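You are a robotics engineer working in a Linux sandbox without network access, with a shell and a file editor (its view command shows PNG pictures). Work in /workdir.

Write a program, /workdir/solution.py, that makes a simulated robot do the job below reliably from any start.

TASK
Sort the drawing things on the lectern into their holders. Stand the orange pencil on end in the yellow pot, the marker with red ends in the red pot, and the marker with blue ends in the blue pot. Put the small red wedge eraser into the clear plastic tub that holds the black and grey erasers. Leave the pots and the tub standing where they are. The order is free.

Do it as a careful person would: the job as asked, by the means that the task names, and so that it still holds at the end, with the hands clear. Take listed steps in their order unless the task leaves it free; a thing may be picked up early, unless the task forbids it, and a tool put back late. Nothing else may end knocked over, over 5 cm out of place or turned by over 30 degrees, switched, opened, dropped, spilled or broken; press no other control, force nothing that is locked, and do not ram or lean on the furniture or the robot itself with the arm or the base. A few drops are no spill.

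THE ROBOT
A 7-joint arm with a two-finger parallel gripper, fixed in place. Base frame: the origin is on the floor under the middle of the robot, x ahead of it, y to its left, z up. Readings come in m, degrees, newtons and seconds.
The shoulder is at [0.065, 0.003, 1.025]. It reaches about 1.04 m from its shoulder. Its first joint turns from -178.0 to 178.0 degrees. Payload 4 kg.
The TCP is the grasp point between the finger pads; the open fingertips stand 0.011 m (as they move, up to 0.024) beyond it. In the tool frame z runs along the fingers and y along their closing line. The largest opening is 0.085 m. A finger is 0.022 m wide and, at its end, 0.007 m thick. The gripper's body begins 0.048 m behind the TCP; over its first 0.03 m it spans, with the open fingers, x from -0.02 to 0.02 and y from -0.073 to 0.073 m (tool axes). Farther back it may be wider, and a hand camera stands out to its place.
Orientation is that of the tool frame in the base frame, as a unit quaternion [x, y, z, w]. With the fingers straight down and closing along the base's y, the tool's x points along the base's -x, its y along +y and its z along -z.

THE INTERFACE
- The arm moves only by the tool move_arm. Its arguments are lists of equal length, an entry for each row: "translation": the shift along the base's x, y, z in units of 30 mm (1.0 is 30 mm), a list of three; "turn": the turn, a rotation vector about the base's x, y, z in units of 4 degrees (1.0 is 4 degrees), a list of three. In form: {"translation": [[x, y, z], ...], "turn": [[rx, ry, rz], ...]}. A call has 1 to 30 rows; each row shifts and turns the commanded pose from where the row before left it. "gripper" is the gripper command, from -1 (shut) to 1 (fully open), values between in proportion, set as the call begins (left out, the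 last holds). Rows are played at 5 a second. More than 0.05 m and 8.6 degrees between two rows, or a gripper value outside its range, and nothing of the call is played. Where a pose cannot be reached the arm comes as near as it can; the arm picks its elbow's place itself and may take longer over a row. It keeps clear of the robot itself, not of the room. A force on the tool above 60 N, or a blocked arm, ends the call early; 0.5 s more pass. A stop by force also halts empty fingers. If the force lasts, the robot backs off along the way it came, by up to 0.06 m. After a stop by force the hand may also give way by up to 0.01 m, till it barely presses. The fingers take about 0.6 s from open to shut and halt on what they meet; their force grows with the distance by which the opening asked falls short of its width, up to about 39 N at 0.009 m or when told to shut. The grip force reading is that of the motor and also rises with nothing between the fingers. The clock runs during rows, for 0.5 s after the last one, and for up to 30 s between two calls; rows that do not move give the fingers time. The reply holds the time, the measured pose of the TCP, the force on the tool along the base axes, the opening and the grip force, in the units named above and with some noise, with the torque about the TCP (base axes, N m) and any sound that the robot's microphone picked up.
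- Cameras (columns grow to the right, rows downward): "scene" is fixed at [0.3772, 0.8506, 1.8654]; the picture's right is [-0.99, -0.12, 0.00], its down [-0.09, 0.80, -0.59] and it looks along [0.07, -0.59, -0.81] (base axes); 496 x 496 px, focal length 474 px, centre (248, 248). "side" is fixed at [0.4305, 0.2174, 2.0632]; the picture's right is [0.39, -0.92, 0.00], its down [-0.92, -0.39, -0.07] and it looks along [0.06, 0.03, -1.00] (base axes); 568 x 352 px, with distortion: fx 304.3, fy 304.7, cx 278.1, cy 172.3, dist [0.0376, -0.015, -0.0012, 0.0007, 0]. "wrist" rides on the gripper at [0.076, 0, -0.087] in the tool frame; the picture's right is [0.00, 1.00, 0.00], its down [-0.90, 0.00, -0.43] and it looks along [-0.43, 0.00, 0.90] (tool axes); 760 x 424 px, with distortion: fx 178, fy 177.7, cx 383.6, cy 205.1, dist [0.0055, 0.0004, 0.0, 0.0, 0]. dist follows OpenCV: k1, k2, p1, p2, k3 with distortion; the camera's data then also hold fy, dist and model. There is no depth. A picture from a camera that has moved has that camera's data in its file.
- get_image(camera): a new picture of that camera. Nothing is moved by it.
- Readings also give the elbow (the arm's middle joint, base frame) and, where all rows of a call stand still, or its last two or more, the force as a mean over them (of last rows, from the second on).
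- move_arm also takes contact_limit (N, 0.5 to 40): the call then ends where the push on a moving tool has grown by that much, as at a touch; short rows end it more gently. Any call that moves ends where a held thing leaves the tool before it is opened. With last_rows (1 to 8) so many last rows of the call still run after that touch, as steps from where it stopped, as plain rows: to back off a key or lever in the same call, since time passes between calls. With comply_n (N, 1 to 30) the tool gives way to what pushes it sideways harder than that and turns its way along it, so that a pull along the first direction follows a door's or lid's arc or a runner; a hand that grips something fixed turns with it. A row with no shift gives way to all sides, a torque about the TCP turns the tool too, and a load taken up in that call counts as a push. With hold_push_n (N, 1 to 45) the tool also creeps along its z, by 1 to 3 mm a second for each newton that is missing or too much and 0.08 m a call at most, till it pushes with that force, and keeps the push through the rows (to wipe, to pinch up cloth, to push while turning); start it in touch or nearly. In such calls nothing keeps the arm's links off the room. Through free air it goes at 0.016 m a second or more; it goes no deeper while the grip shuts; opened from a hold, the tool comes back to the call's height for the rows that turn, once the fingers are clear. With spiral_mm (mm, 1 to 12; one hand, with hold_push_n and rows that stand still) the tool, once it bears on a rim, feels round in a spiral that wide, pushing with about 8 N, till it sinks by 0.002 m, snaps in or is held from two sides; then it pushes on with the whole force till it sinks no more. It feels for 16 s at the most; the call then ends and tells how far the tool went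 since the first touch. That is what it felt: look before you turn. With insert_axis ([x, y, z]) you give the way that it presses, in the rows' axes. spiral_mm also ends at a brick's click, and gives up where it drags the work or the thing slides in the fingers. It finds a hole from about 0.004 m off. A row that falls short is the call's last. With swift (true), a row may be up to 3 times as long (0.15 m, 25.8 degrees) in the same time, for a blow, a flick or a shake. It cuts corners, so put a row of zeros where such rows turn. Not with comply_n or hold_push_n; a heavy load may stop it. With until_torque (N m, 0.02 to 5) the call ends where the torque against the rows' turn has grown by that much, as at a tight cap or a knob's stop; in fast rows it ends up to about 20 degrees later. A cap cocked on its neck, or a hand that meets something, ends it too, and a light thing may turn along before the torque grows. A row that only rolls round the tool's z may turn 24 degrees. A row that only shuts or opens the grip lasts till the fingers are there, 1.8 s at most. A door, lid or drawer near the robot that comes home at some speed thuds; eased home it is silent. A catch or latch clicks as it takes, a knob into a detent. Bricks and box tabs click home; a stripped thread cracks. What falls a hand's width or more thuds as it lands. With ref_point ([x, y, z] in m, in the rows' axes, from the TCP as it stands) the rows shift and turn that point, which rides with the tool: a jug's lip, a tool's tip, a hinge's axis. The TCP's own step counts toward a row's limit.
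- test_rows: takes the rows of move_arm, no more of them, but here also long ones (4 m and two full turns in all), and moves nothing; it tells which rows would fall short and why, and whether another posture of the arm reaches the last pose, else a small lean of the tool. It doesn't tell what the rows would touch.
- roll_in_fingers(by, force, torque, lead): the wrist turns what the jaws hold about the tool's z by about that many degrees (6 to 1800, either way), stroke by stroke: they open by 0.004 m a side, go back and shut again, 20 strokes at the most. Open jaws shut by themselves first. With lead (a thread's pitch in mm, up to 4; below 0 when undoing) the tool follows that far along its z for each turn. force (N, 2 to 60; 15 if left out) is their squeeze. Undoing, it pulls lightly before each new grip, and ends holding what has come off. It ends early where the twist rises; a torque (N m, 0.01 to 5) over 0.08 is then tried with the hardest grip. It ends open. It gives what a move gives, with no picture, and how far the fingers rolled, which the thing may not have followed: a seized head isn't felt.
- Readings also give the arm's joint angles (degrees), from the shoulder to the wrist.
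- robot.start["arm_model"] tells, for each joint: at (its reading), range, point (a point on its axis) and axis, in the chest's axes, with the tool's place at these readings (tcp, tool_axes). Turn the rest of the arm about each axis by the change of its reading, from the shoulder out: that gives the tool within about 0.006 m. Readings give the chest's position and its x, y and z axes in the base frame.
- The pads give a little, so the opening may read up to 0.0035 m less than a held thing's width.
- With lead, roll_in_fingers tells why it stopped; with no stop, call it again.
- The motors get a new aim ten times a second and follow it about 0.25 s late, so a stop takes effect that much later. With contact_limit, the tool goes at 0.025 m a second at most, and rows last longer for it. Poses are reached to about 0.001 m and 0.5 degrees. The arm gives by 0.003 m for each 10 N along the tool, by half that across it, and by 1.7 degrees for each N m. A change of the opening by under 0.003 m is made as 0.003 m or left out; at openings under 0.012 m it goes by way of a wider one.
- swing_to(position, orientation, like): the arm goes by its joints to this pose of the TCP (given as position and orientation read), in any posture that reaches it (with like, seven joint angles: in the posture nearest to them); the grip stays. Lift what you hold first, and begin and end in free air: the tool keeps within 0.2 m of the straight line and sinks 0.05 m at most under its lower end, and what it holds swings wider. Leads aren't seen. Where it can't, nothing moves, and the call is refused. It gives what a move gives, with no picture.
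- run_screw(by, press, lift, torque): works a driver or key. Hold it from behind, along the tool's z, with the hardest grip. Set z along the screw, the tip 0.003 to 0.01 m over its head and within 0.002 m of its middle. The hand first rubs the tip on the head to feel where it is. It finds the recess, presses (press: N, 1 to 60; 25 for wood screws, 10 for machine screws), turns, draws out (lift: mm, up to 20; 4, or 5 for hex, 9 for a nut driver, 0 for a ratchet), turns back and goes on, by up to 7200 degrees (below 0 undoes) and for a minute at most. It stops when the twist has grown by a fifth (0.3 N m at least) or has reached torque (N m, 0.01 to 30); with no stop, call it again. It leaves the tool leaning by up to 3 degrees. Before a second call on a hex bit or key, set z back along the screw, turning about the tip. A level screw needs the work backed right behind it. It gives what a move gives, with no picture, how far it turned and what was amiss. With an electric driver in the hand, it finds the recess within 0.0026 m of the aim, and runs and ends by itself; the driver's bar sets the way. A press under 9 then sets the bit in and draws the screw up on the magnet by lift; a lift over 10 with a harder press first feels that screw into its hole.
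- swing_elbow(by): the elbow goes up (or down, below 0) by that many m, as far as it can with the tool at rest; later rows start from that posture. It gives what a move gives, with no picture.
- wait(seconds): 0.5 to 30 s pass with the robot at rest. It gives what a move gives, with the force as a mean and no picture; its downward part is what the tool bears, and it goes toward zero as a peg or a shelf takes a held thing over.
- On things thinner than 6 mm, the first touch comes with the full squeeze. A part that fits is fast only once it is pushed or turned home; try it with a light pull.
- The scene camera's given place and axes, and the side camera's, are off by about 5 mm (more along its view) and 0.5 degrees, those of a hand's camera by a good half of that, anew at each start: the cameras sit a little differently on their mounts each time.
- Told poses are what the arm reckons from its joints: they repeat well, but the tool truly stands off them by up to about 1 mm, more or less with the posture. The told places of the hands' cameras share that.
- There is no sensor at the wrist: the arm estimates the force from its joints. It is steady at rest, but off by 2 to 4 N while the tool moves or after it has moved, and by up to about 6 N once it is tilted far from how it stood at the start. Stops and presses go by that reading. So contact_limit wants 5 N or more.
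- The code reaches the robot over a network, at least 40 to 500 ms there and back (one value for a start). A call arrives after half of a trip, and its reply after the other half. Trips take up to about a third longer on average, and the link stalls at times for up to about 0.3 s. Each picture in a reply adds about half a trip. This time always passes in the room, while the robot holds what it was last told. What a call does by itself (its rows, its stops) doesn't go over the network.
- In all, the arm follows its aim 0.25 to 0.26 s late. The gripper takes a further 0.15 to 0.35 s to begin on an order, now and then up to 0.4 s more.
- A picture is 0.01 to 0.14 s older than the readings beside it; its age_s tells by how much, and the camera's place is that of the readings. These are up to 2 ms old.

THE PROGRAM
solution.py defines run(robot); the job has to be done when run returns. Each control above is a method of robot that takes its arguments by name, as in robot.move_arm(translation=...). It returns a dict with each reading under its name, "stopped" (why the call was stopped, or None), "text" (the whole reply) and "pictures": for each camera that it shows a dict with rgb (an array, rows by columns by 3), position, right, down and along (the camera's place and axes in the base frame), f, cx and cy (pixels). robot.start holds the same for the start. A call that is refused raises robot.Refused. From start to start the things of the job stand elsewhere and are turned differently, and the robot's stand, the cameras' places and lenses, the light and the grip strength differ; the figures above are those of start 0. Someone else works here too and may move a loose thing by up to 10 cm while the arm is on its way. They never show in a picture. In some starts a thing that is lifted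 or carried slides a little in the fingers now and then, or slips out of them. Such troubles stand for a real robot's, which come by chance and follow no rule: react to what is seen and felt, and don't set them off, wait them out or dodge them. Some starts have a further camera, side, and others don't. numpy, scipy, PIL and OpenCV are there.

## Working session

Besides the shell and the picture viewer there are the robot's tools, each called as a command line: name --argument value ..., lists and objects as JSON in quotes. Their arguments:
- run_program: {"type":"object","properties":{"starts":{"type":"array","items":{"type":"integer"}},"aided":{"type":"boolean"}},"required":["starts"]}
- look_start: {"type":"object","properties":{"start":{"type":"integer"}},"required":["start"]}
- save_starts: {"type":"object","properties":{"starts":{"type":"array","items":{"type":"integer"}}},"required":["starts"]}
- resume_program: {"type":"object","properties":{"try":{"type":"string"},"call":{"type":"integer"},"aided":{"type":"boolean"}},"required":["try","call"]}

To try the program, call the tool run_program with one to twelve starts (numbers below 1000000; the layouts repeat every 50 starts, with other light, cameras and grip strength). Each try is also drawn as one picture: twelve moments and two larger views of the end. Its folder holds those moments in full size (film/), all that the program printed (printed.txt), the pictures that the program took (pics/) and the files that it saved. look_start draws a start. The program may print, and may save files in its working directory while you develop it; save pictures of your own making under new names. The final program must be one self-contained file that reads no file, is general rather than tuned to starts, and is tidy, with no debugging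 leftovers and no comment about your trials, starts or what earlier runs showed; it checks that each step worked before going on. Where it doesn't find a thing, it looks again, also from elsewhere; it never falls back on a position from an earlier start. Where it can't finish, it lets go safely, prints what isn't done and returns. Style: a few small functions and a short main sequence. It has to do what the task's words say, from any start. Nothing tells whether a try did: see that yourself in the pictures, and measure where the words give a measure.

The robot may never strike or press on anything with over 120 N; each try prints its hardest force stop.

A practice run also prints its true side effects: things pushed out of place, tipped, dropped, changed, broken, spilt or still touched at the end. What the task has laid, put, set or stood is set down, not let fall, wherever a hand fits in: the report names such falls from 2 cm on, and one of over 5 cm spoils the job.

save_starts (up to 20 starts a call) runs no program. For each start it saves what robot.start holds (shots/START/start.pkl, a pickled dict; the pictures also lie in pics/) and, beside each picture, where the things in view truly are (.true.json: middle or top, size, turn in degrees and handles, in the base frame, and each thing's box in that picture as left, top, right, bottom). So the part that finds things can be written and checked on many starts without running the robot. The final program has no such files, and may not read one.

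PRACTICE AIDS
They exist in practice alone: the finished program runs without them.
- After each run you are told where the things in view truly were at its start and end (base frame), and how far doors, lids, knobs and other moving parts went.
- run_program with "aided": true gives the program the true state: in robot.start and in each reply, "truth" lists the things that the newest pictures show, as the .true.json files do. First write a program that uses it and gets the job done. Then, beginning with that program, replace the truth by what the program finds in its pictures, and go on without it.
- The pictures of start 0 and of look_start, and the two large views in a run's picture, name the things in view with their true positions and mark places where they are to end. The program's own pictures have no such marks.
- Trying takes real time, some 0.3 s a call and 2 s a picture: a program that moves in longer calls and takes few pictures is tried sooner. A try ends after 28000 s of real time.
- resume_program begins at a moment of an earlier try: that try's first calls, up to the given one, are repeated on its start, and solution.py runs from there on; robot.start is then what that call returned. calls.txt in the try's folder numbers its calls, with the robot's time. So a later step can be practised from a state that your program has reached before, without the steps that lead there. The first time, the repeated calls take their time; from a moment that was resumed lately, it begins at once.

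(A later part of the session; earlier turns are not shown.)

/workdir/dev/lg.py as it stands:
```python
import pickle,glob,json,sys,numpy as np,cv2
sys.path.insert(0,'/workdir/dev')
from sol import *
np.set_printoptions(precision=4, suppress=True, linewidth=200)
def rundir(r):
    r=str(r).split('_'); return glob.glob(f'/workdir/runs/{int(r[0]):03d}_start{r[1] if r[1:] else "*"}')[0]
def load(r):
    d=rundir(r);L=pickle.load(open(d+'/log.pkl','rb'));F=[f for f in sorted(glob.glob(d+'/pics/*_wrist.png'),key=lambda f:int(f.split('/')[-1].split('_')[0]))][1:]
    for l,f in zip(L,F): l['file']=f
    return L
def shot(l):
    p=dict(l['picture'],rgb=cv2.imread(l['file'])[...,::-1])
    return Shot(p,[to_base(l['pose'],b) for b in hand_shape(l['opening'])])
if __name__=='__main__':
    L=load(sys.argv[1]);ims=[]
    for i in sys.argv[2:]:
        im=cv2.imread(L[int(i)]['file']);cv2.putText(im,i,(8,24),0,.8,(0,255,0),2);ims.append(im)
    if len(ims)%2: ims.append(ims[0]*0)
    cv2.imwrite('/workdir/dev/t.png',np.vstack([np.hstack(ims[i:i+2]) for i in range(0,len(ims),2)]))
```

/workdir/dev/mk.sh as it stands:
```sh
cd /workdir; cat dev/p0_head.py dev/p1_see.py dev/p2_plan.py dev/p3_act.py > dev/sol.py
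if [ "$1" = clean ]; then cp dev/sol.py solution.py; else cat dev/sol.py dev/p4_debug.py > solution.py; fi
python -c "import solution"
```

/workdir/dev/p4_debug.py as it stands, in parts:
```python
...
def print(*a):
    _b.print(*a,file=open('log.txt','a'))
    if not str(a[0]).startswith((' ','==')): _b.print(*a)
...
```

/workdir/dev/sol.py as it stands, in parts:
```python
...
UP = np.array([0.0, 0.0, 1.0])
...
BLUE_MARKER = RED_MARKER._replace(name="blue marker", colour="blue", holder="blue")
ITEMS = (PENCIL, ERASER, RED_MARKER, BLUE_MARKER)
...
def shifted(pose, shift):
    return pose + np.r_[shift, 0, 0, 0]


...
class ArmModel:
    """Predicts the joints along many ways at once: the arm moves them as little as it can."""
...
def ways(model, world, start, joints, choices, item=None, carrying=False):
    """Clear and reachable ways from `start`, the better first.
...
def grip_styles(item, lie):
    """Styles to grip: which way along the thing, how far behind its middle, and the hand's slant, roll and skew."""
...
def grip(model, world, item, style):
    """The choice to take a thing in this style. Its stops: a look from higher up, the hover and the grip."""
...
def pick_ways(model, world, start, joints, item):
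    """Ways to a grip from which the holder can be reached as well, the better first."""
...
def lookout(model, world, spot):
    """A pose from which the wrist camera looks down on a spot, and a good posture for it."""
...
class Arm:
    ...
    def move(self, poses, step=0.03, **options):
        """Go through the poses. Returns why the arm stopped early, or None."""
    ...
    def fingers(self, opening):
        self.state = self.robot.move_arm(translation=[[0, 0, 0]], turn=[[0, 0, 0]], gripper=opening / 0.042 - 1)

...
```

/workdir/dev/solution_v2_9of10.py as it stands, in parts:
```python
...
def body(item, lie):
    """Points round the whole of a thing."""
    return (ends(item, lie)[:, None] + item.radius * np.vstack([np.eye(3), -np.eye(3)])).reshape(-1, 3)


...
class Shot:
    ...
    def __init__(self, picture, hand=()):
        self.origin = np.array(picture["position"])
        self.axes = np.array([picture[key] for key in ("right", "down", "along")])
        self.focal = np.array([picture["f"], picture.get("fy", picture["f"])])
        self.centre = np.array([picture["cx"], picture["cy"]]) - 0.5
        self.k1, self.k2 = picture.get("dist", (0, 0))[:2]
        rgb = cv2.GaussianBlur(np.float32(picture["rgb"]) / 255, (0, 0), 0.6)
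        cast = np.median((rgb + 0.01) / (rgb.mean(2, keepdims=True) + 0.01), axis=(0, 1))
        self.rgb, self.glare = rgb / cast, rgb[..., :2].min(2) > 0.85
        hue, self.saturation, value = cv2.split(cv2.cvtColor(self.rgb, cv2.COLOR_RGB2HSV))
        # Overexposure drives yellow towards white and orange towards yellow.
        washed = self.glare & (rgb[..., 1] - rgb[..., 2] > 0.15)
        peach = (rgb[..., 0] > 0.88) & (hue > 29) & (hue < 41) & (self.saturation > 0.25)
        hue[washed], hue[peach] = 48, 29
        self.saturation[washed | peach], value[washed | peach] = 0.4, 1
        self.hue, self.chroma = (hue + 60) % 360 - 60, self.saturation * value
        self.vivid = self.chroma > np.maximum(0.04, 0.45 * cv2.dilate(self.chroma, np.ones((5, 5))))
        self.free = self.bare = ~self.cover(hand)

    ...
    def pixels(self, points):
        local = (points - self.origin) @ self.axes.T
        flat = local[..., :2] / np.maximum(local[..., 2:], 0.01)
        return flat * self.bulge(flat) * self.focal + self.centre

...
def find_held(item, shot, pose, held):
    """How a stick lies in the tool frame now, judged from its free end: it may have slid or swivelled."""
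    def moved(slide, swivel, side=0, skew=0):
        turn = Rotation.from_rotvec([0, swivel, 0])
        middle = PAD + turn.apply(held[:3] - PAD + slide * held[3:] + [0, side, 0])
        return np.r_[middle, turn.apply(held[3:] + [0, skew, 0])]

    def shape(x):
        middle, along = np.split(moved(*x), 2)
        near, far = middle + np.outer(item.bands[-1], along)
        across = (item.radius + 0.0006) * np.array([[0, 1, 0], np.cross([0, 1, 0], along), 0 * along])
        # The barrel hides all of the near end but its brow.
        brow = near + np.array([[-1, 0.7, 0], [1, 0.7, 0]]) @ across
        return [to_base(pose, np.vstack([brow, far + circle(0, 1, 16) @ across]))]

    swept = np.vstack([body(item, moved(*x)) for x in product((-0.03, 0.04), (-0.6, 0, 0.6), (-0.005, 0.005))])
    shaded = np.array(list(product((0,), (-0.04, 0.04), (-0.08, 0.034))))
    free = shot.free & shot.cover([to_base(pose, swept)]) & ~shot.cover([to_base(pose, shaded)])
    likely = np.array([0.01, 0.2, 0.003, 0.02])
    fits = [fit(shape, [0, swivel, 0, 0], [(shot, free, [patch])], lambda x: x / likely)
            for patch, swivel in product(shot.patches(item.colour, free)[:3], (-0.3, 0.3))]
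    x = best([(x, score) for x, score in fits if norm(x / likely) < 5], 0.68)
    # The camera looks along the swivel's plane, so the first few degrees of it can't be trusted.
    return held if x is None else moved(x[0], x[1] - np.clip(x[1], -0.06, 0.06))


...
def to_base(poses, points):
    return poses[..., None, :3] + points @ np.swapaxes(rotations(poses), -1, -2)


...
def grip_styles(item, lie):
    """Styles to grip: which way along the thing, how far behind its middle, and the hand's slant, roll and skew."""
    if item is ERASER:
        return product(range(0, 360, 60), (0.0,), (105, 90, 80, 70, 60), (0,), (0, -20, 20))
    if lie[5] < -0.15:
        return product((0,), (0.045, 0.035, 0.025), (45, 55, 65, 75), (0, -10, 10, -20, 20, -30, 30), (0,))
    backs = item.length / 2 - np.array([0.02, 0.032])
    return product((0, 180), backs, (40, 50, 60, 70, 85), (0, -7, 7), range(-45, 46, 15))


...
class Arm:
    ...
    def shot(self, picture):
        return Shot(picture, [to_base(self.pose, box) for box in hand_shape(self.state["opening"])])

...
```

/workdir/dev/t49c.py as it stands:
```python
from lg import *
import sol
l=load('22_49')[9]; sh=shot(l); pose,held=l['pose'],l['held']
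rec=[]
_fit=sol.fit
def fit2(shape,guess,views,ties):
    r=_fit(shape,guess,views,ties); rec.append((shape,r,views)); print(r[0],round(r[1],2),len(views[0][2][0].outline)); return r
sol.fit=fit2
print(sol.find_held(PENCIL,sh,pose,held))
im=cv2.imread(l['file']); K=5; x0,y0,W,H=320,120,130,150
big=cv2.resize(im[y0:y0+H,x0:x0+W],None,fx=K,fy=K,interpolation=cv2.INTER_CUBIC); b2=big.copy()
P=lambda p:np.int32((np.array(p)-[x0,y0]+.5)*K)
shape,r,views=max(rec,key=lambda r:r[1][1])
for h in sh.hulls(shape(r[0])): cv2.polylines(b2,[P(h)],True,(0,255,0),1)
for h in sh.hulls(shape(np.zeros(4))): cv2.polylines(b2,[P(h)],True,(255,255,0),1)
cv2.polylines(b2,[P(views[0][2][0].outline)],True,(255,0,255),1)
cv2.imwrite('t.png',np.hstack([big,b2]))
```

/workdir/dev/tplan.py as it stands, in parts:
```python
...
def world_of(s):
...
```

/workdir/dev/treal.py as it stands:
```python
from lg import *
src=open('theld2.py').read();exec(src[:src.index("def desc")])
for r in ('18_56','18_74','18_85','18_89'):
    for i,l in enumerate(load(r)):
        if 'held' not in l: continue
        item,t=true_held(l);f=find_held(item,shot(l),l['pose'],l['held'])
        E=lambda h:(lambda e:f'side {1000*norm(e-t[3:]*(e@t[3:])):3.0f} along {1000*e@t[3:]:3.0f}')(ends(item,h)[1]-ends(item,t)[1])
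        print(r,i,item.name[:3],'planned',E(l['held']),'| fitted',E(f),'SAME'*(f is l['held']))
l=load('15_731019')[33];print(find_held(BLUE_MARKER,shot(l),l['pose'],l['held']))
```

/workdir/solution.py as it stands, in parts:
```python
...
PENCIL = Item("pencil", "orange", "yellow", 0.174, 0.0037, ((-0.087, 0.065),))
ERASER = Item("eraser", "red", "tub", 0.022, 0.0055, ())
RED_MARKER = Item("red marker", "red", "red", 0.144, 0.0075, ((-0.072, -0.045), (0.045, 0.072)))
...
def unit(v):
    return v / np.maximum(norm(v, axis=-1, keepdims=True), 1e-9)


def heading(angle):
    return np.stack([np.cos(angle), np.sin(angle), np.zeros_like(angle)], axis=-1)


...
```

```bash
cd /workdir && cat > dev/talt.py <<'E'
exec(open('dev/tplan.py').read().split('def trial')[0])
for s in (5,35,47):
    m=ArmModel(pickle.load(open(f'shots/{s}/start.pkl','rb')));w=world_of(s);it=BLUE_MARKER
    for o in ITEMS[:3]: del w.lies[o]
    ch=[grip(m,w,it,st) for st in grip_styles(it,w.lies[it])]
    W=sorted(islice(ways(m,w,*lookout(m,w,w.lies[it][:3]),ch,it),40),key=lambda x:x.cost)
    print(s,len(W),[(round(float(x.cost),1),x.choice.style[0],round(float(x.choice.style[1]),2),*x.choice.style[2:]) for x in W[:14]])
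    print('  picks',[(round(float(x.cost),1),*x.choice.style[2:]) for x in pick_ways(m,w,*lookout(m,w,w.lies[it][:3]),it)])
E
OMP_NUM_THREADS=1 python dev/talt.py; grep -H -A8 "way True.*, -\?45)$" runs/*/log.txt | grep -E "way True|fingers" | cut -c1-125 | tail -30
```

```text
5 7 [(3.7, 0, 0.04, 50, 7, 45), (3.8, 0, 0.04, 40, 7, 45), (3.9, 0, 0.05, 50, 7, 45), (4.0, 0, 0.05, 40, 7, 45), (4.1, 180, 0.04, 70, -7, 0), (5.0, 180, 0.05, 70, -7, 0), (14.5, 180, 0.04, 70, -7, -45)]
  picks [(3.9, 50, 7, 45), (4.0, 40, 7, 45), (3.7, 50, 7, 45), (3.8, 40, 7, 45)]
35 7 [(2.9, 180, 0.04, 40, 0, 45), (3.0, 180, 0.05, 40, 0, 45), (3.3, 180, 0.04, 50, 0, 45), (3.4, 180, 0.04, 50, 7, 45), (3.4, 180, 0.05, 50, 7, 45), (3.5, 180, 0.04, 40, 7, 45), (3.5, 180, 0.05, 40, 7, 45)]
  picks [(3.0, 40, 0, 45), (2.9, 40, 0, 45)]
47 4 [(3.6, 180, 0.04, 40, 7, 45), (3.7, 180, 0.04, 50, 7, 45), (3.8, 180, 0.05, 40, 7, 45), (3.9, 180, 0.05, 50, 7, 45)]
  picks [(3.8, 40, 7, 45), (3.6, 40, 7, 45), (3.7, 50, 7, 45)]
runs/018_start56/log.txt:  way True 2.52 (0, np.float64(0.05199999999999999), 50, 0, -45)
runs/018_start56/log.txt-  fingers None t221 [0.428, 0.6625, 1.0885] [0.7, -2.4, 1.0] 0.0585 [63.4, 38.8, -8.4, 56.6, 28.4, 5
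runs/018_start56/log.txt-  fingers None t233 [0.4424, 0.6721, 0.9717] [2.5, -2.5, 4.4] 0.0148 [64.8, 44.6, -3.2, 67.2, 32.2, 
runs/018_start56/log.txt-  way True 0.69 (75, (7, 7))
runs/018_start74/log.txt:  way True 3.47 (0, np.float64(0.05199999999999999), 50, -7, 45)
runs/018_start74/log.txt-  fingers None t161 [0.5153, 0.6917, 1.0874] [-1.6, 0.9, 1.5] 0.0589 [63.7, 53.3, 1.3, 28.1, 19.6, 6
runs/018_start74/log.txt-  fingers None t173 [0.5335, 0.6981, 0.9735] [0.1, 3.0, 3.0] 0.0148 [63.4, 56.2, 3.4, 43.1, 21.6, 45
runs/018_start74/log.txt-  way True 0.68 (75, (7, 7))
runs/018_start85/log.txt:  way True 2.98 (0, np.float64(0.05199999999999999), 40, 0, 45)
runs/018_start85/log.txt-  fingers None t157 [0.4546, 0.6932, 1.0873] [-1.2, -1.9, 1.4] 0.0588 [76.5, 59.5, 2.5, 21.6, 43.4, 
runs/018_start85/log.txt-  fingers None t167 [0.475, 0.7034, 0.9692] [-2.0, -1.7, 3.8] 0.0149 [76.0, 63.8, 5.1, 33.8, 44.6, 6
runs/018_start85/log.txt-  way True 0.65 (75, (7, 7))
runs/018_start89/log.txt:  way True 2.77 (0, np.float64(0.05199999999999999), 40, 0, -45)
runs/018_start89/log.txt-  fingers None t158 [0.4296, 0.6931, 1.0872] [0.1, 0.9, -3.5] 0.0583 [39.0, 47.1, -24.9, 51.2, -21.6
runs/018_start89/log.txt-  fingers None t167 [0.4269, 0.714, 0.9692] [1.4, -0.8, 0.5] 0.0156 [38.2, 55.3, -28.6, 58.9, -22.5,
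runs/018_start89/log.txt-  way True 1.03 (30, (7, 7))
runs/022_start47/log.txt:  way True 3.82 (0, np.float64(0.05199999999999999), 40, 7, 45)
runs/022_start47/log.txt-  fingers None t176 [0.3926, 0.7051, 1.0943] [-2.1, 1.9, -2.8] 0.0583 [82.3, 58.8, 4.3, 22.0, 43.5, 
runs/022_start47/log.txt-  fingers None t188 [0.4134, 0.731, 0.9828] [-2.3, 1.6, 5.0] 0.0 [81.7, 66.1, 6.5, 27.3, 44.0, 71.5,
runs/022_start47/log.txt-  fingers None t190 [0.4136, 0.7308, 0.9827] [-1.9, 1.0, -2.2] 0.0583 [81.7, 65.9, 6.6, 27.7, 44.0, 
```

```bash
cd /workdir; cat dev/sol.py > solution.py; cat >> solution.py <<'E'

def run(robot):
    arm = Arm(robot)
    s=lambda n:print(n,*[arm.state[k] for k in('position','ft_force','opening','stopped')])
    arm.move([shifted(arm.pose, 0.001 * UP)]); s('up')
    for o in (0.048,0.04,0.032,0.024,0):
        arm.fingers(o); s(o)
    arm.move([shifted(arm.pose, 0.03 * UP)],0.01); s('lift')
E
```

```text
(no output)
```

resume_program --try "runs/022_start47" --call 98 --aided true

```text
start 47: the program ran to its end; ended at 194 s after 7 calls; force stops 0; side effects: marker is still touched; picture: runs/024_start47/film.png
truly, at the start (base frame, m): drawing pencil middle [0.66, 0.081, 0.987], turned 90.0 degrees; brush pot middle [0.441, 0.166, 0.995], turned -42.0 degrees; sketch marker middle [0.341, 0.315, 0.952], turned -86.0 degrees; brush pot middle [0.48, 0.386, 0.995], turned -65.0 degrees; sketch marker middle [0.46, 0.696, 0.952], turned 139.0 degrees; brush pot middle [0.475, 0.561, 0.995], turned -170.0 degrees; wedge eraser middle [0.522, 0.08, 0.95], turned 145.0 degrees; plastic tub middle [0.66, 0.095, 0.979], turned -90.0 degrees
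truly, at the end (base frame, m): drawing pencil middle [0.426, 0.17, 1.022], turned -15.0 degrees; brush pot middle [0.441, 0.166, 0.995], turned -41.0 degrees; sketch marker middle [0.471, 0.405, 1.02], turned -62.0 degrees; brush pot middle [0.48, 0.386, 0.995], turned -65.0 degrees; sketch marker middle [0.476, 0.724, 0.979], turned 171.0 degrees; brush pot middle [0.475, 0.561, 0.995], turned -170.0 degrees; wedge eraser middle [0.664, 0.096, 0.954], turned -121.0 degrees; plastic tub middle [0.66, 0.095, 0.979], turned -90.0 degrees; keyboard middle [0.725, 0.618, 0.955], turned -89.0 degrees; keyboard back key middle [0.688, 0.477, 0.964], slid to -0.0 (shut 0.0, open 0.002); control panel camera button middle [0.761, 0.901, 1.001], slid to -0.0 (shut 0.0, open 0.002); keyboard print key middle [0.713, 0.478, 0.964], slid to -0.0 (shut 0.0, open 0.002); control panel document button middle [0.759, 0.955, 1.001], slid to -0.0 (shut 0.0, open 0.002); keyboard next key middle [0.689, 0.422, 0.964], slid to -0.0 (shut 0.0, open 0.002); keyboard plot key middle [0.713, 0.423, 0.964], slid to -0.0 (shut 0.0, open 0.002); control panel computer button middle [0.756, 1.009, 1.001], slid to -0.0 (shut 0.0, open 0.002)
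truly, parts that move: keyboard back key slides from 0 (shut) to 2 (open) mm: -0 at the start, -0 to -0 on the way, -0 at the end; control panel camera button slides from 0 (shut) to 2 (open) mm: -0 at the start, -0 to -0 on the way, -0 at the end; keyboard print key slides from 0 (shut) to 2 (open) mm: -0 at the start, -0 to -0 on the way, -0 at the end; keyboard next key slides from 0 (shut) to 2 (open) mm: -0 at the start, -0 to -0 on the way, -0 at the end; control panel document button slides from 0 (shut) to 2 (open) mm: -0 at the start, -0 to -0 on the way, -0 at the end; keyboard plot key slides from 0 (shut) to 2 (open) mm: -0 at the start, -0 to -0 on the way, -0 at the end; control panel computer button slides from 0 (shut) to 2 (open) mm: -0 at the start, -0 to -0 on the way, -0 at the end
up [0.4128, 0.7302, 0.9708] [-1.4, 1.4, -2.6] 0.0583 None
0.048 [0.4128, 0.7301, 0.9703] [-0.9, 2.3, -2.9] 0.0484 None
0.04 [0.4128, 0.7301, 0.9706] [-0.9, 2.4, -2.4] 0.0403 None
0.032 [0.4126, 0.7301, 0.9707] [-1.0, 2.4, -2.0] 0.0325 None
0.024 [0.4136, 0.7301, 0.9721] [-1.4, 2.2, 0.0] 0.0248 None
0 [0.4131, 0.7305, 0.9747] [-0.7, 2.5, 1.6] 0.0167 None
lift [0.4131, 0.7293, 1.0008] [-1.7, 1.9, -3.0] 0.0164 None
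```

```bash
cd /workdir; cat dev/sol.py > solution.py; cat >> solution.py <<'E'

def run(robot):
    arm = Arm(robot)
    s=lambda n:print(n,*[arm.state[k] for k in('position','ft_force','opening','stopped')])
    arm.move([shifted(arm.pose, 0.0015 * UP)]); s('up')
    arm.fingers(0); s(0)
    arm.move([shifted(arm.pose, 0.03 * UP)],0.01); s('lift')
E
```

```text
(no output)
```

resume_program --try "runs/022_start47" --call 98 --aided true

```text
start 47: the program ran to its end; ended at 189 s after 3 calls; force stops 0; side effects: none; picture: runs/025_start47/film.png
truly, at the start (base frame, m): drawing pencil middle [0.66, 0.081, 0.987], turned 90.0 degrees; brush pot middle [0.441, 0.166, 0.995], turned -42.0 degrees; sketch marker middle [0.341, 0.315, 0.952], turned -86.0 degrees; brush pot middle [0.48, 0.386, 0.995], turned -65.0 degrees; sketch marker middle [0.46, 0.696, 0.952], turned 139.0 degrees; brush pot middle [0.475, 0.561, 0.995], turned -170.0 degrees; wedge eraser middle [0.522, 0.08, 0.95], turned 145.0 degrees; plastic tub middle [0.66, 0.095, 0.979], turned -90.0 degrees
truly, at the end (base frame, m): drawing pencil middle [0.426, 0.17, 1.022], turned -15.0 degrees; brush pot middle [0.441, 0.166, 0.995], turned -41.0 degrees; sketch marker middle [0.471, 0.405, 1.02], turned -62.0 degrees; brush pot middle [0.48, 0.386, 0.995], turned -65.0 degrees; sketch marker middle [0.477, 0.734, 0.952], turned 175.0 degrees; brush pot middle [0.475, 0.561, 0.995], turned -170.0 degrees; wedge eraser middle [0.664, 0.096, 0.954], turned -121.0 degrees; plastic tub middle [0.66, 0.095, 0.979], turned -90.0 degrees; keyboard middle [0.725, 0.618, 0.955], turned -89.0 degrees; keyboard back key middle [0.688, 0.477, 0.964], slid to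 -0.0 (shut 0.0, open 0.002); control panel camera button middle [0.761, 0.901, 1.001], slid to -0.0 (shut 0.0, open 0.002); keyboard print key middle [0.713, 0.478, 0.964], slid to -0.0 (shut 0.0, open 0.002); control panel document button middle [0.759, 0.955, 1.001], slid to -0.0 (shut 0.0, open 0.002); keyboard next key middle [0.689, 0.422, 0.964], slid to -0.0 (shut 0.0, open 0.002); keyboard plot key middle [0.713, 0.423, 0.964], slid to -0.0 (shut 0.0, open 0.002); control panel computer button middle [0.756, 1.009, 1.001], slid to -0.0 (shut 0.0, open 0.002)
truly, parts that move: keyboard back key slides from 0 (shut) to 2 (open) mm: -0 at the start, -0 to -0 on the way, -0 at the end; control panel camera button slides from 0 (shut) to 2 (open) mm: -0 at the start, -0 to -0 on the way, -0 at the end; keyboard print key slides from 0 (shut) to 2 (open) mm: -0 at the start, -0 to -0 on the way, -0 at the end; keyboard next key slides from 0 (shut) to 2 (open) mm: -0 at the start, -0 to -0 on the way, -0 at the end; control panel document button slides from 0 (shut) to 2 (open) mm: -0 at the start, -0 to -0 on the way, -0 at the end; keyboard plot key slides from 0 (shut) to 2 (open) mm: -0 at the start, -0 to -0 on the way, -0 at the end; control panel computer button slides from 0 (shut) to 2 (open) mm: -0 at the start, -0 to -0 on the way, -0 at the end
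up [0.4128, 0.7301, 0.9706] [-2.0, 0.8, -3.3] 0.0583 None
0 [0.4135, 0.7306, 0.9831] [-1.8, 1.5, -2.6] 0.0 stopped in row 1: the held thing left the tool; the commanded pose is now the measured one
lift [0.4137, 0.7305, 1.0116] [-3.3, 1.8, -2.6] 0.0 None
```

```bash
cd /workdir; cat dev/sol.py > solution.py; cat >> solution.py <<'E'

def run(robot):
    arm = Arm(robot)
    s=lambda n:print(n,*[arm.state[k] for k in('position','ft_force','opening','stopped')])
    arm.move([shifted(arm.pose, 0.0042 * UP)]); s('up')
    for o in np.arange(0.058-0.008,0.016,-0.008):
        arm.fingers(o); s(o)
    arm.fingers(0); s(0)
    arm.move([shifted(arm.pose, 0.03 * UP)],0.01); s('lift')
E
```

```text
(no output)
```

resume_program --try "runs/022_start47" --call 98 --aided true

```text
start 47: the program ran to its end; ended at 196 s after 8 calls; force stops 0; side effects: none; picture: runs/026_start47/film.png
truly, at the start (base frame, m): drawing pencil middle [0.66, 0.081, 0.987], turned 90.0 degrees; brush pot middle [0.441, 0.166, 0.995], turned -42.0 degrees; sketch marker middle [0.341, 0.315, 0.952], turned -86.0 degrees; brush pot middle [0.48, 0.386, 0.995], turned -65.0 degrees; sketch marker middle [0.46, 0.696, 0.952], turned 139.0 degrees; brush pot middle [0.475, 0.561, 0.995], turned -170.0 degrees; wedge eraser middle [0.522, 0.08, 0.95], turned 145.0 degrees; plastic tub middle [0.66, 0.095, 0.979], turned -90.0 degrees
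truly, at the end (base frame, m): drawing pencil middle [0.426, 0.17, 1.022], turned -15.0 degrees; brush pot middle [0.441, 0.166, 0.995], turned -41.0 degrees; sketch marker middle [0.471, 0.405, 1.02], turned -62.0 degrees; brush pot middle [0.48, 0.386, 0.995], turned -65.0 degrees; sketch marker middle [0.476, 0.729, 0.952], turned 175.0 degrees; brush pot middle [0.475, 0.561, 0.995], turned -170.0 degrees; wedge eraser middle [0.664, 0.096, 0.954], turned -121.0 degrees; plastic tub middle [0.66, 0.095, 0.979], turned -90.0 degrees; keyboard middle [0.725, 0.618, 0.955], turned -89.0 degrees; keyboard back key middle [0.688, 0.477, 0.964], slid to -0.0 (shut 0.0, open 0.002); control panel camera button middle [0.761, 0.901, 1.001], slid to -0.0 (shut 0.0, open 0.002); keyboard print key middle [0.713, 0.478, 0.964], slid to -0.0 (shut 0.0, open 0.002); control panel document button middle [0.759, 0.955, 1.001], slid to -0.0 (shut 0.0, open 0.002); keyboard next key middle [0.689, 0.422, 0.964], slid to -0.0 (shut 0.0, open 0.002); keyboard plot key middle [0.713, 0.423, 0.964], slid to -0.0 (shut 0.0, open 0.002); control panel computer button middle [0.756, 1.009, 1.001], slid to -0.0 (shut 0.0, open 0.002)
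truly, parts that move: keyboard back key slides from 0 (shut) to 2 (open) mm: -0 at the start, -0 to -0 on the way, -0 at the end; control panel camera button slides from 0 (shut) to 2 (open) mm: -0 at the start, -0 to -0 on the way, -0 at the end; keyboard print key slides from 0 (shut) to 2 (open) mm: -0 at the start, -0 to -0 on the way, -0 at the end; keyboard next key slides from 0 (shut) to 2 (open) mm: -0 at the start, -0 to -0 on the way, -0 at the end; control panel document button slides from 0 (shut) to 2 (open) mm: -0 at the start, -0 to -0 on the way, -0 at the end; keyboard plot key slides from 0 (shut) to 2 (open) mm: -0 at the start, -0 to -0 on the way, -0 at the end; control panel computer button slides from 0 (shut) to 2 (open) mm: -0 at the start, -0 to -0 on the way, -0 at the end
up [0.4137, 0.7295, 0.9729] [-2.4, 0.4, -3.3] 0.0583 None
0.05 [0.4133, 0.7297, 0.974] [-1.4, 1.9, -3.2] 0.0505 None
0.042 [0.4133, 0.7297, 0.974] [-1.4, 1.9, -3.1] 0.0425 None
0.034 [0.4133, 0.7297, 0.974] [-1.3, 1.9, -3.1] 0.0344 None
0.026000000000000002 [0.4133, 0.7297, 0.974] [-1.8, 1.4, -2.6] 0.0264 None
0.018000000000000002 [0.4137, 0.7301, 0.9759] [-0.5, 2.7, -0.7] 0.0189 None
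0 [0.4133, 0.7299, 0.9798] [-1.7, 1.2, 2.3] 0.0124 None
lift [0.4125, 0.73, 0.9906] [-2.8, 0.3, -2.5] 0.0 stopped in row 3: the held thing left the tool; the commanded pose is now the measured one
```

```bash
cd /workdir/dev && sh mk.sh clean && (OMP_NUM_THREADS=1 python bench.py 1.0 3 pi > b0_10.txt; OMP_NUM_THREADS=1 python bench.py 1.3 3 pi > b0_13.txt); cat b0_10.txt b0_13.txt; OMP_NUM_THREADS=1 python tswivel.py > sw0.txt 2>&1; tail -25 sw0.txt
```

```text
blue         n=261 med=4.4 n19=4 bad
blue marker  n=101 med=3.8 n19=2 bad
eraser       n=281 med=5.6 n19=6 bad 7_1:3=147 7_1:21=455 8_10:63=108 8_11:51=166 8_8:3=217 13_154:24=339 13_154:63=118
pencil       n=115 med=4.3 n19=5 bad 9_14:9=191 9_17:18=143 9_19:42=178 13_164:15=182 13_164:21=216 13_164:45=214 14_208:9=38 14_208:24=51
red          n=389 med=3.9 n19=8 bad
red marker   n=140 med=4.1 n19=3 bad
yellow       n=255 med=3.9 n19=8 bad
blue         n=261 med=4.4 n19=4 bad
blue marker  n=101 med=3.8 n19=2 bad
eraser       n=283 med=5.6 n19=6 bad 7_1:3=147 7_1:21=455 7_4:3=145 8_13:21=208 8_8:3=217 9_18:12=154 11_761219:3=388 13_154:24=339
pencil       n=115 med=4.3 n19=4 bad 9_14:9=191 9_17:18=142 13_164:15=183 13_164:21=216 13_164:45=214 14_208:9=38 14_208:24=51 14_208:39=53
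red          n=388 med=3.9 n19=8 bad
red marker   n=139 med=4.0 n19=3 bad
yellow       n=254 med=3.9 n19=6 bad
pencil (0, 0) 24 side [3. 6. 9.] along [2. 6. 8.] bias 0.4 same 2 9_25:10
pencil (12, 0) 24 side [3. 7. 9.] along [ 3. 10. 11.] bias 0.3 same 2 9_25:10
pencil (-22, 0) 24 side [3. 6. 9.] along [ 3.  6. 23.] bias 0.5 same 2 9_25:10
pencil (0, 12) 24 side [11. 19. 26.] along [3. 6. 8.] bias 4.5 same 2 9_19:6
pencil (-8, -25) 24 side [10. 20. 49.] along [ 2.  7. 19.] bias -5.7 same 2 11_761219:9
marker (0, 0) 48 side [2. 5. 9.] along [2. 5. 7.] bias 0.3 same 1 9_17:27
marker (12, 0) 48 side [2. 5. 9.] along [2. 6. 9.] bias 0.3 same 1 9_17:27
marker (-22, 0) 48 side [2. 5. 9.] along [ 2.  5. 25.] bias 0.3 same 1 9_17:27
marker (0, 12) 48 side [ 6.  9. 26.] along [3. 5. 8.] bias 2.9 same 1 9_16:17
marker (-8, -25) 48 side [ 9. 14. 48.] along [ 1.  4. 27.] bias -4.2 same 1 9_16:17
```

```bash
cd /workdir && md5sum solution.py && python - <<'E'
p='dev/p1_see.py'; s=open(p).read()
old="""        peach = (rgb[..., 0] > 0.88) & (hue > 29) & (hue < 41) & (self.saturation > 0.25)
"""
new="""        peach = (hue > 29) & (hue < np.interp(rgb[..., 0], (0.76, 0.88), (29, 41))) & (self.saturation > 0.25)
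"""
assert s.count(old)==1; s=s.replace(old,new)
old="""    # The camera looks along the swivel's plane, so the first few degrees of it can't be trusted.
    return held if x is None else moved(x[0], x[1] - np.clip(x[1], -0.06, 0.06))
"""
new="""    # The camera looks along the swivel's plane: its first few degrees can't be trusted,
    # and neither can a slide and a swivel that leave the free end where it was in the picture.
    if x is None or np.ptp([free_end(held), free_end(moved(*x[:2]))], axis=0).max() < 4:
        return held
    return moved(x[0], x[1] - np.clip(x[1], -0.06, 0.06))
"""
assert s.count(old)==1; s=s.replace(old,new)
old="""    swept = np.vstack([body(item, moved(*x))"""
new="""    def free_end(lie):
        return shot.pixels(to_base(pose, lie[None, :3] + item.bands[-1][1] * lie[3:]))[0]

    swept = np.vstack([body(item, moved(*x))"""
assert s.count(old)==1; s=s.replace(old,new)
open(p,'w').write(s)
p='dev/p2_plan.py'; s=open(p).read()
old="(105, 90, 80, 70, 60), (0,), (0, -20, 20))"
assert s.count(old)==1; s=s.replace(old,"(120, 105, 90, 80, 70, 60), (0,), (0, -20, 20))")
open(p,'w').write(s)
E
sh dev/mk.sh clean; diff dev/solution_v2_9of10.py solution.py; cd dev; export OMP_NUM_THREADS=1; python t49c.py; python bench.py 1.0 3 pi > b1_10.txt; python bench.py 1.3 3 pi > b1_13.txt; diff b0_10.txt b1_10.txt; diff b0_13.txt b1_13.txt; python tswivel.py; python treal.py
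```

```text
82b31c3dc1c20f68b5869a819a9eea63  solution.py
108c108
<         peach = (rgb[..., 0] > 0.88) & (hue > 29) & (hue < 41) & (self.saturation > 0.25)
---
>         peach = (hue > 29) & (hue < np.interp(rgb[..., 0], (0.76, 0.88), (29, 41))) & (self.saturation > 0.25)
407a408,410
>     def free_end(lie):
>         return shot.pixels(to_base(pose, lie[None, :3] + item.bands[-1][1] * lie[3:]))[0]
> 
415,416c418,422
<     # The camera looks along the swivel's plane, so the first few degrees of it can't be trusted.
<     return held if x is None else moved(x[0], x[1] - np.clip(x[1], -0.06, 0.06))
---
>     # The camera looks along the swivel's plane: its first few degrees can't be trusted,
>     # and neither can a slide and a swivel that leave the free end where it was in the picture.
>     if x is None or np.ptp([free_end(held), free_end(moved(*x[:2]))], axis=0).max() < 4:
>         return held
>     return moved(x[0], x[1] - np.clip(x[1], -0.06, 0.06))
679c685
<         return product(range(0, 360, 60), (0.0,), (105, 90, 80, 70, 60), (0,), (0, -20, 20))
---
>         return product(range(0, 360, 60), (0.0,), (120, 105, 90, 80, 70, 60), (0,), (0, -20, 20))
[ 0.0119 -0.1654 -0.      0.0023] 0.78 228
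[ 0.0119 -0.1654 -0.      0.0023] 0.78 228
[0.0205 0.     0.0223 0.8192 0.     0.5736]
4c4
< pencil       n=115 med=4.3 n19=5 bad 9_14:9=191 9_17:18=143 9_19:42=178 13_164:15=182 13_164:21=216 13_164:45=214 14_208:9=38 14_208:24=51
---
> pencil       n=115 med=4.3 n19=5 bad 9_14:9=191 9_17:18=143 9_19:42=179 13_164:15=182 13_164:21=216 13_164:45=214 14_208:9=38 14_208:24=51
4c4
< pencil       n=115 med=4.3 n19=4 bad 9_14:9=191 9_17:18=142 13_164:15=183 13_164:21=216 13_164:45=214 14_208:9=38 14_208:24=51 14_208:39=53
---
> pencil       n=116 med=4.7 n19=5 bad 9_14:9=191 9_17:18=142 9_19:42=169 13_164:15=183 13_164:21=216 13_164:45=214 14_208:9=38 14_208:24=51
pencil (0, 0) 24 side [3. 6. 9.] along [2. 3. 4.] bias 0.4 same 20 9_25:10
pencil (12, 0) 24 side [3. 7. 9.] along [ 3. 10. 11.] bias 0.3 same 2 9_25:10
pencil (-22, 0) 24 side [3. 6. 9.] along [ 3.  6. 23.] bias 0.5 same 2 9_25:10
pencil (0, 12) 24 side [11. 19. 26.] along [3. 6. 8.] bias 4.8 same 2 9_19:6
pencil (-8, -25) 24 side [ 9. 20. 49.] along [ 2.  7. 19.] bias -5.5 same 2 11_761219:9
marker (0, 0) 48 side [2. 5. 9.] along [2. 3. 7.] bias 0.3 same 39 9_17:27
marker (12, 0) 48 side [2. 5. 9.] along [2. 6. 9.] bias 0.3 same 1 9_17:27
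marker (-22, 0) 48 side [2. 5. 9.] along [ 2.  5. 25.] bias 0.3 same 1 9_17:27
marker (0, 12) 48 side [ 6.  9. 26.] along [3. 5. 8.] bias 2.9 same 1 9_16:17
marker (-8, -25) 48 side [ 9. 14. 48.] along [ 1.  4. 27.] bias -4.2 same 1 9_16:17
18_56 7 pen planned side   1 along  -1 | fitted side   1 along  -1 SAME
18_56 19 red planned side   3 along -26 | fitted side   3 along   1 
18_56 20 red planned side   1 along -27 | fitted side   2 along   3 
18_56 21 red planned side   1 along -27 | fitted side   1 along   3 
18_56 31 blu planned side   4 along  -8 | fitted side   5 along   2 
18_56 39 red planned side   2 along -21 | fitted side   2 along   3 
18_74 8 pen planned side   2 along   1 | fitted side   2 along   1 SAME
18_74 20 red planned side   6 along -23 | fitted side   7 along   3 
18_74 26 blu planned side   4 along  -1 | fitted side   4 along  -1 SAME
18_85 9 pen planned side   2 along   0 | fitted side   2 along   0 SAME
18_85 21 red planned side   4 along -21 | fitted side   5 along   1 
18_85 27 blu planned side  10 along  -9 | fitted side  10 along  -9 SAME
18_89 9 pen planned side   1 along   1 | fitted side   1 along   1 SAME
18_89 21 red planned side   3 along -22 | fitted side   3 along   2 
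18_89 27 blu planned side   1 along  -3 | fitted side   1 along  -3 SAME
[0.0506 0.0017 0.0259 0.9962 0.     0.0872]
```

```bash
cd /workdir && sh dev/mk.sh && cat >> solution.py <<'E'
_gs=grip_styles
def grip_styles(item,lie):
    return [s for s in _gs(item,lie) if item is not ERASER or s[2]==120]
_setting=setting
def setting(model,world,item,held,style):
    c=_setting(model,world,item,held,style)
    if item is PENCIL and ERASER in world.lies:
        d=unit((world.lies[ERASER][:3]-world.feet['yellow'])*[1,1,0])@heading(np.radians(style[0]))*np.sign(style[1][1])
        c=c._replace(cost=3*(1-d)+1.2*max(0.12-np.radians(style[1][0]),0)+world.tried[item,style])
    return c
ITEMS=ITEMS
_pa=put_away
def put_away(arm,world,item):
    if item in (RED_MARKER,BLUE_MARKER): raise SystemExit
    return _pa(arm,world,item)
_run=run
def run(robot):
    try: _run(robot)
    except SystemExit: pass
E
python -c "import solution"
```

```text
(no output)
```

run_program --starts '[49,43,8,22]' --aided true

```text
start 49: the program ran to its end; ended at 116 s after 69 calls; force stops 0; side effects: none; picture: runs/027_start49/film.png
truly, at the start (base frame, m): drawing pencil middle [0.66, 0.031, 0.987], turned 90.0 degrees; brush pot middle [0.383, 0.09, 0.995], turned 61.0 degrees; sketch marker middle [0.363, 0.256, 0.952], turned -54.0 degrees; brush pot middle [0.5, 0.29, 0.995], turned -90.0 degrees; sketch marker middle [0.401, 0.728, 0.952], turned -15.0 degrees; brush pot middle [0.455, 0.636, 0.995], turned -168.0 degrees; wedge eraser middle [0.486, 0.084, 0.95], turned -156.0 degrees; plastic tub middle [0.66, 0.045, 0.979], turned -90.0 degrees
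truly, at the end (base frame, m): drawing pencil middle [0.399, 0.086, 1.021], turned 168.0 degrees; brush pot middle [0.383, 0.09, 0.995], turned 61.0 degrees; sketch marker middle [0.363, 0.256, 0.952], turned -54.0 degrees; brush pot middle [0.5, 0.29, 0.995], turned -90.0 degrees; sketch marker middle [0.401, 0.728, 0.952], turned -15.0 degrees; brush pot middle [0.455, 0.636, 0.995], turned -168.0 degrees; wedge eraser middle [0.663, 0.041, 0.954], turned -115.0 degrees; plastic tub middle [0.66, 0.045, 0.979], turned -90.0 degrees; wedge eraser middle [0.621, 0.032, 0.954], turned -72.0 degrees; wedge eraser middle [0.636, 0.078, 0.954], turned -144.0 degrees; wedge eraser middle [0.66, 0.003, 0.954], turned 0.0 degrees; wedge eraser middle [0.685, 0.079, 0.954], turned 144.0 degrees; wedge eraser middle [0.7, 0.032, 0.954], turned 72.0 degrees; power adapter middle [0.75, 0.19, 0.961], turned -80.0 degrees; power adapter lead middle [0.86, 0.056, 0.949]; patch cable middle [0.885, 0.152, 0.948]
truly, parts that move: keyboard next key slides from 0 (shut) to 2 (open) mm: -0 at the start, -0 to -0 on the way, -0 at the end; keyboard back key slides from 0 (shut) to 2 (open) mm: -0 at the start, -0 to -0 on the way, -0 at the end; keyboard plot key slides from 0 (shut) to 2 (open) mm: -0 at the start, -0 to -0 on the way, -0 at the end; keyboard print key slides from 0 (shut) to 2 (open) mm: -0 at the start, -0 to -0 on the way, -0 at the end

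start 43: the program ran to its end; ended at 100 s after 57 calls; force stops 0; side effects: none; picture: runs/027_start43/film.png
truly, at the start (base frame, m): drawing pencil middle [0.66, 0.081, 0.987], turned 90.0 degrees; brush pot middle [0.461, 0.188, 0.995], turned 120.0 degrees; sketch marker middle [0.38, 0.32, 0.952], turned -90.0 degrees; brush pot middle [0.503, 0.309, 0.995], turned 1.0 degrees; sketch marker middle [0.423, 0.648, 0.952], turned -122.0 degrees; brush pot middle [0.48, 0.503, 0.995], turned 53.0 degrees; wedge eraser middle [0.502, 0.105, 0.95], turned 33.0 degrees; plastic tub middle [0.66, 0.095, 0.979], turned -90.0 degrees
truly, at the end (base frame, m): drawing pencil middle [0.473, 0.177, 1.022], turned 133.0 degrees; brush pot middle [0.461, 0.188, 0.995], turned 120.0 degrees; sketch marker middle [0.38, 0.32, 0.952], turned -90.0 degrees; brush pot middle [0.503, 0.309, 0.995], turned 1.0 degrees; sketch marker middle [0.423, 0.648, 0.952], turned -122.0 degrees; brush pot middle [0.48, 0.503, 0.995], turned 53.0 degrees; wedge eraser middle [0.66, 0.104, 0.954], turned -15.0 degrees; plastic tub middle [0.66, 0.095, 0.979], turned -90.0 degrees; wedge eraser middle [0.636, 0.129, 0.954], turned -144.0 degrees; wedge eraser middle [0.621, 0.082, 0.954], turned -72.0 degrees; wedge eraser middle [0.685, 0.129, 0.954], turned 144.0 degrees; wedge eraser middle [0.66, 0.053, 0.954], turned 0.0 degrees; wedge eraser middle [0.7, 0.082, 0.954], turned 72.0 degrees; power adapter middle [0.75, 0.24, 0.961], turned -80.0 degrees; power adapter lead middle [0.86, 0.106, 0.949]; patch cable middle [0.885, 0.202, 0.948]
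truly, parts that move: keyboard next key slides from 0 (shut) to 2 (open) mm: -0 at the start, -0 to -0 on the way, -0 at the end; keyboard back key slides from 0 (shut) to 2 (open) mm: -0 at the start, -0 to -0 on the way, -0 at the end; keyboard plot key slides from 0 (shut) to 2 (open) mm: -0 at the start, -0 to -0 on the way, -0 at the end

start 8: the program ran to its end; ended at 117 s after 73 calls; force stops 0; side effects: none; picture: runs/027_start8/film.png
truly, at the start (base frame, m): drawing pencil middle [0.66, 0.081, 0.987], turned 90.0 degrees; brush pot middle [0.444, 0.06, 0.995], turned -65.0 degrees; sketch marker middle [0.352, 0.3, 0.952], turned 40.0 degrees; brush pot middle [0.547, 0.396, 0.995], turned -54.0 degrees; sketch marker middle [0.458, 0.712, 0.952], turned -87.0 degrees; brush pot middle [0.565, 0.615, 0.995], turned -25.0 degrees; wedge eraser middle [0.496, 0.142, 0.95], turned 14.0 degrees; plastic tub middle [0.66, 0.095, 0.979], turned -90.0 degrees; wedge eraser middle [0.62, 0.082, 0.954], turned -72.0 degrees; wedge eraser middle [0.66, 0.053, 0.954], turned 0.0 degrees; wedge eraser middle [0.636, 0.129, 0.954], turned -144.0 degrees
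truly, at the end (base frame, m): drawing pencil middle [0.45, 0.075, 1.022], turned -119.0 degrees; brush pot middle [0.444, 0.06, 0.995], turned -65.0 degrees; sketch marker middle [0.352, 0.3, 0.952], turned 40.0 degrees; brush pot middle [0.547, 0.396, 0.995], turned -54.0 degrees; sketch marker middle [0.458, 0.712, 0.952], turned -87.0 degrees; brush pot middle [0.565, 0.615, 0.995], turned -25.0 degrees; wedge eraser middle [0.655, 0.096, 0.954], turned 43.0 degrees; plastic tub middle [0.66, 0.095, 0.979], turned -90.0 degrees; wedge eraser middle [0.621, 0.082, 0.954], turned -72.0 degrees; wedge eraser middle [0.66, 0.053, 0.954], turned 0.0 degrees; wedge eraser middle [0.636, 0.128, 0.954], turned -144.0 degrees; wedge eraser middle [0.7, 0.082, 0.954], turned 72.0 degrees; wedge eraser middle [0.684, 0.129, 0.954], turned 144.0 degrees; power adapter middle [0.75, 0.24, 0.961], turned -80.0 degrees; power adapter lead middle [0.86, 0.106, 0.949]; patch cable middle [0.885, 0.202, 0.948]
truly, parts that move: keyboard next key slides from 0 (shut) to 2 (open) mm: -0 at the start, -0 to -0 on the way, -0 at the end; keyboard back key slides from 0 (shut) to 2 (open) mm: -0 at the start, -0 to -0 on the way, -0 at the end; keyboard plot key slides from 0 (shut) to 2 (open) mm: -0 at the start, -0 to -0 on the way, -0 at the end; keyboard print key slides from 0 (shut) to 2 (open) mm: -0 at the start, -0 to -0 on the way, -0 at the end

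start 22: the program ran to its end; ended at 96 s after 57 calls; force stops 0; side effects: none; picture: runs/027_start22/film.png
truly, at the start (base frame, m): drawing pencil middle [0.66, 0.031, 0.987], turned 90.0 degrees; brush pot middle [0.389, 0.11, 0.995], turned -180.0 degrees; sketch marker middle [0.382, 0.293, 0.952], turned -79.0 degrees; brush pot middle [0.478, 0.306, 0.995], turned 28.0 degrees; sketch marker middle [0.367, 0.558, 0.952], turned 103.0 degrees; brush pot middle [0.548, 0.601, 0.995], turned -65.0 degrees; wedge eraser middle [0.478, 0.141, 0.95], turned -119.0 degrees; plastic tub middle [0.66, 0.045, 0.979], turned -90.0 degrees; wedge eraser middle [0.62, 0.032, 0.954], turned -72.0 degrees; wedge eraser middle [0.66, 0.003, 0.954], turned 0.0 degrees; wedge eraser middle [0.636, 0.079, 0.954], turned -144.0 degrees
truly, at the end (base frame, m): drawing pencil middle [0.407, 0.113, 1.022], turned 168.0 degrees; brush pot middle [0.389, 0.11, 0.995], turned -179.0 degrees; sketch marker middle [0.382, 0.293, 0.952], turned -79.0 degrees; brush pot middle [0.478, 0.306, 0.995], turned 28.0 degrees; sketch marker middle [0.367, 0.558, 0.952], turned 103.0 degrees; brush pot middle [0.548, 0.601, 0.995], turned -65.0 degrees; wedge eraser middle [0.662, 0.049, 0.954], turned -75.0 degrees; plastic tub middle [0.66, 0.045, 0.979], turned -90.0 degrees; wedge eraser middle [0.621, 0.032, 0.954], turned -72.0 degrees; wedge eraser middle [0.636, 0.079, 0.954], turned -144.0 degrees; wedge eraser middle [0.66, 0.003, 0.954], turned 0.0 degrees; wedge eraser middle [0.685, 0.079, 0.954], turned 144.0 degrees; wedge eraser middle [0.7, 0.032, 0.954], turned 72.0 degrees; power adapter middle [0.75, 0.19, 0.961], turned -80.0 degrees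; power adapter lead middle [0.86, 0.057, 0.949]; patch cable middle [0.885, 0.152, 0.948]
truly, parts that move: keyboard next key slides from 0 (shut) to 2 (open) mm: -0 at the start, -0 to -0 on the way, -0 at the end; keyboard back key slides from 0 (shut) to 2 (open) mm: -0 at the start, -0 to -0 on the way, -0 at the end; keyboard plot key slides from 0 (shut) to 2 (open) mm: -0 at the start, -0 to -0 on the way, -0 at the end; keyboard print key slides from 0 (shut) to 2 (open) mm: -0 at the start, -0 to -0 on the way, -0 at the end
```

```bash
cd /workdir && sh dev/mk.sh clean && md5sum solution.py && cp solution.py dev/solution_v3.py && awk 'length>120' solution.py | wc -l && grep -c "open(\|truth\|pickle\|debug" solution.py; python -m pyflakes solution.py 2>&1 | head -3; tail -22 solution.py; ls runs | sed 's/.*start//' | sort -n | uniq | tr '\n' ' '
```

```text
d11bcac585865f751d852f4440190e8a  solution.py
0
0
python3.13: No module named pyflakes
    put_back(arm, world, item, choice)


def run(robot):
    arm = Arm(robot)
    world = survey(arm)
    if world is None:
        print("Nothing is done: the pots weren't found.")
        return
    for _ in range(2):
        for item, _ in product(ITEMS, range(3)):
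            try:
                if item not in world.done:
                    put_away(arm, world, item)
            except (Setback, robot.Refused) as why:
                print(f"{item.name}: {why}")
        unseen = search(arm, world, set(ITEMS))
        world.done -= unseen
        if world.done == set(ITEMS):
            print("All four things are in their holders.")
            return
    print("Not done:", ", ".join(item.name for item in ITEMS if item not in world.done))
0 1 2 3 4 5 6 7 8 9 10 11 12 13 14 15 16 17 18 19 20 21 22 23 24 25 26 27 28 29 30 31 32 33 34 35 36 37 38 39 40 41 42 43 44 45 46 47 48 49 56 74 85 89 103 107 112 122 135 154 158 164 171 208 255 358 424 1051 4411 8825 20205 57018 90002 90028 123456 333310 400224 500101 731019 761219 999013 
```

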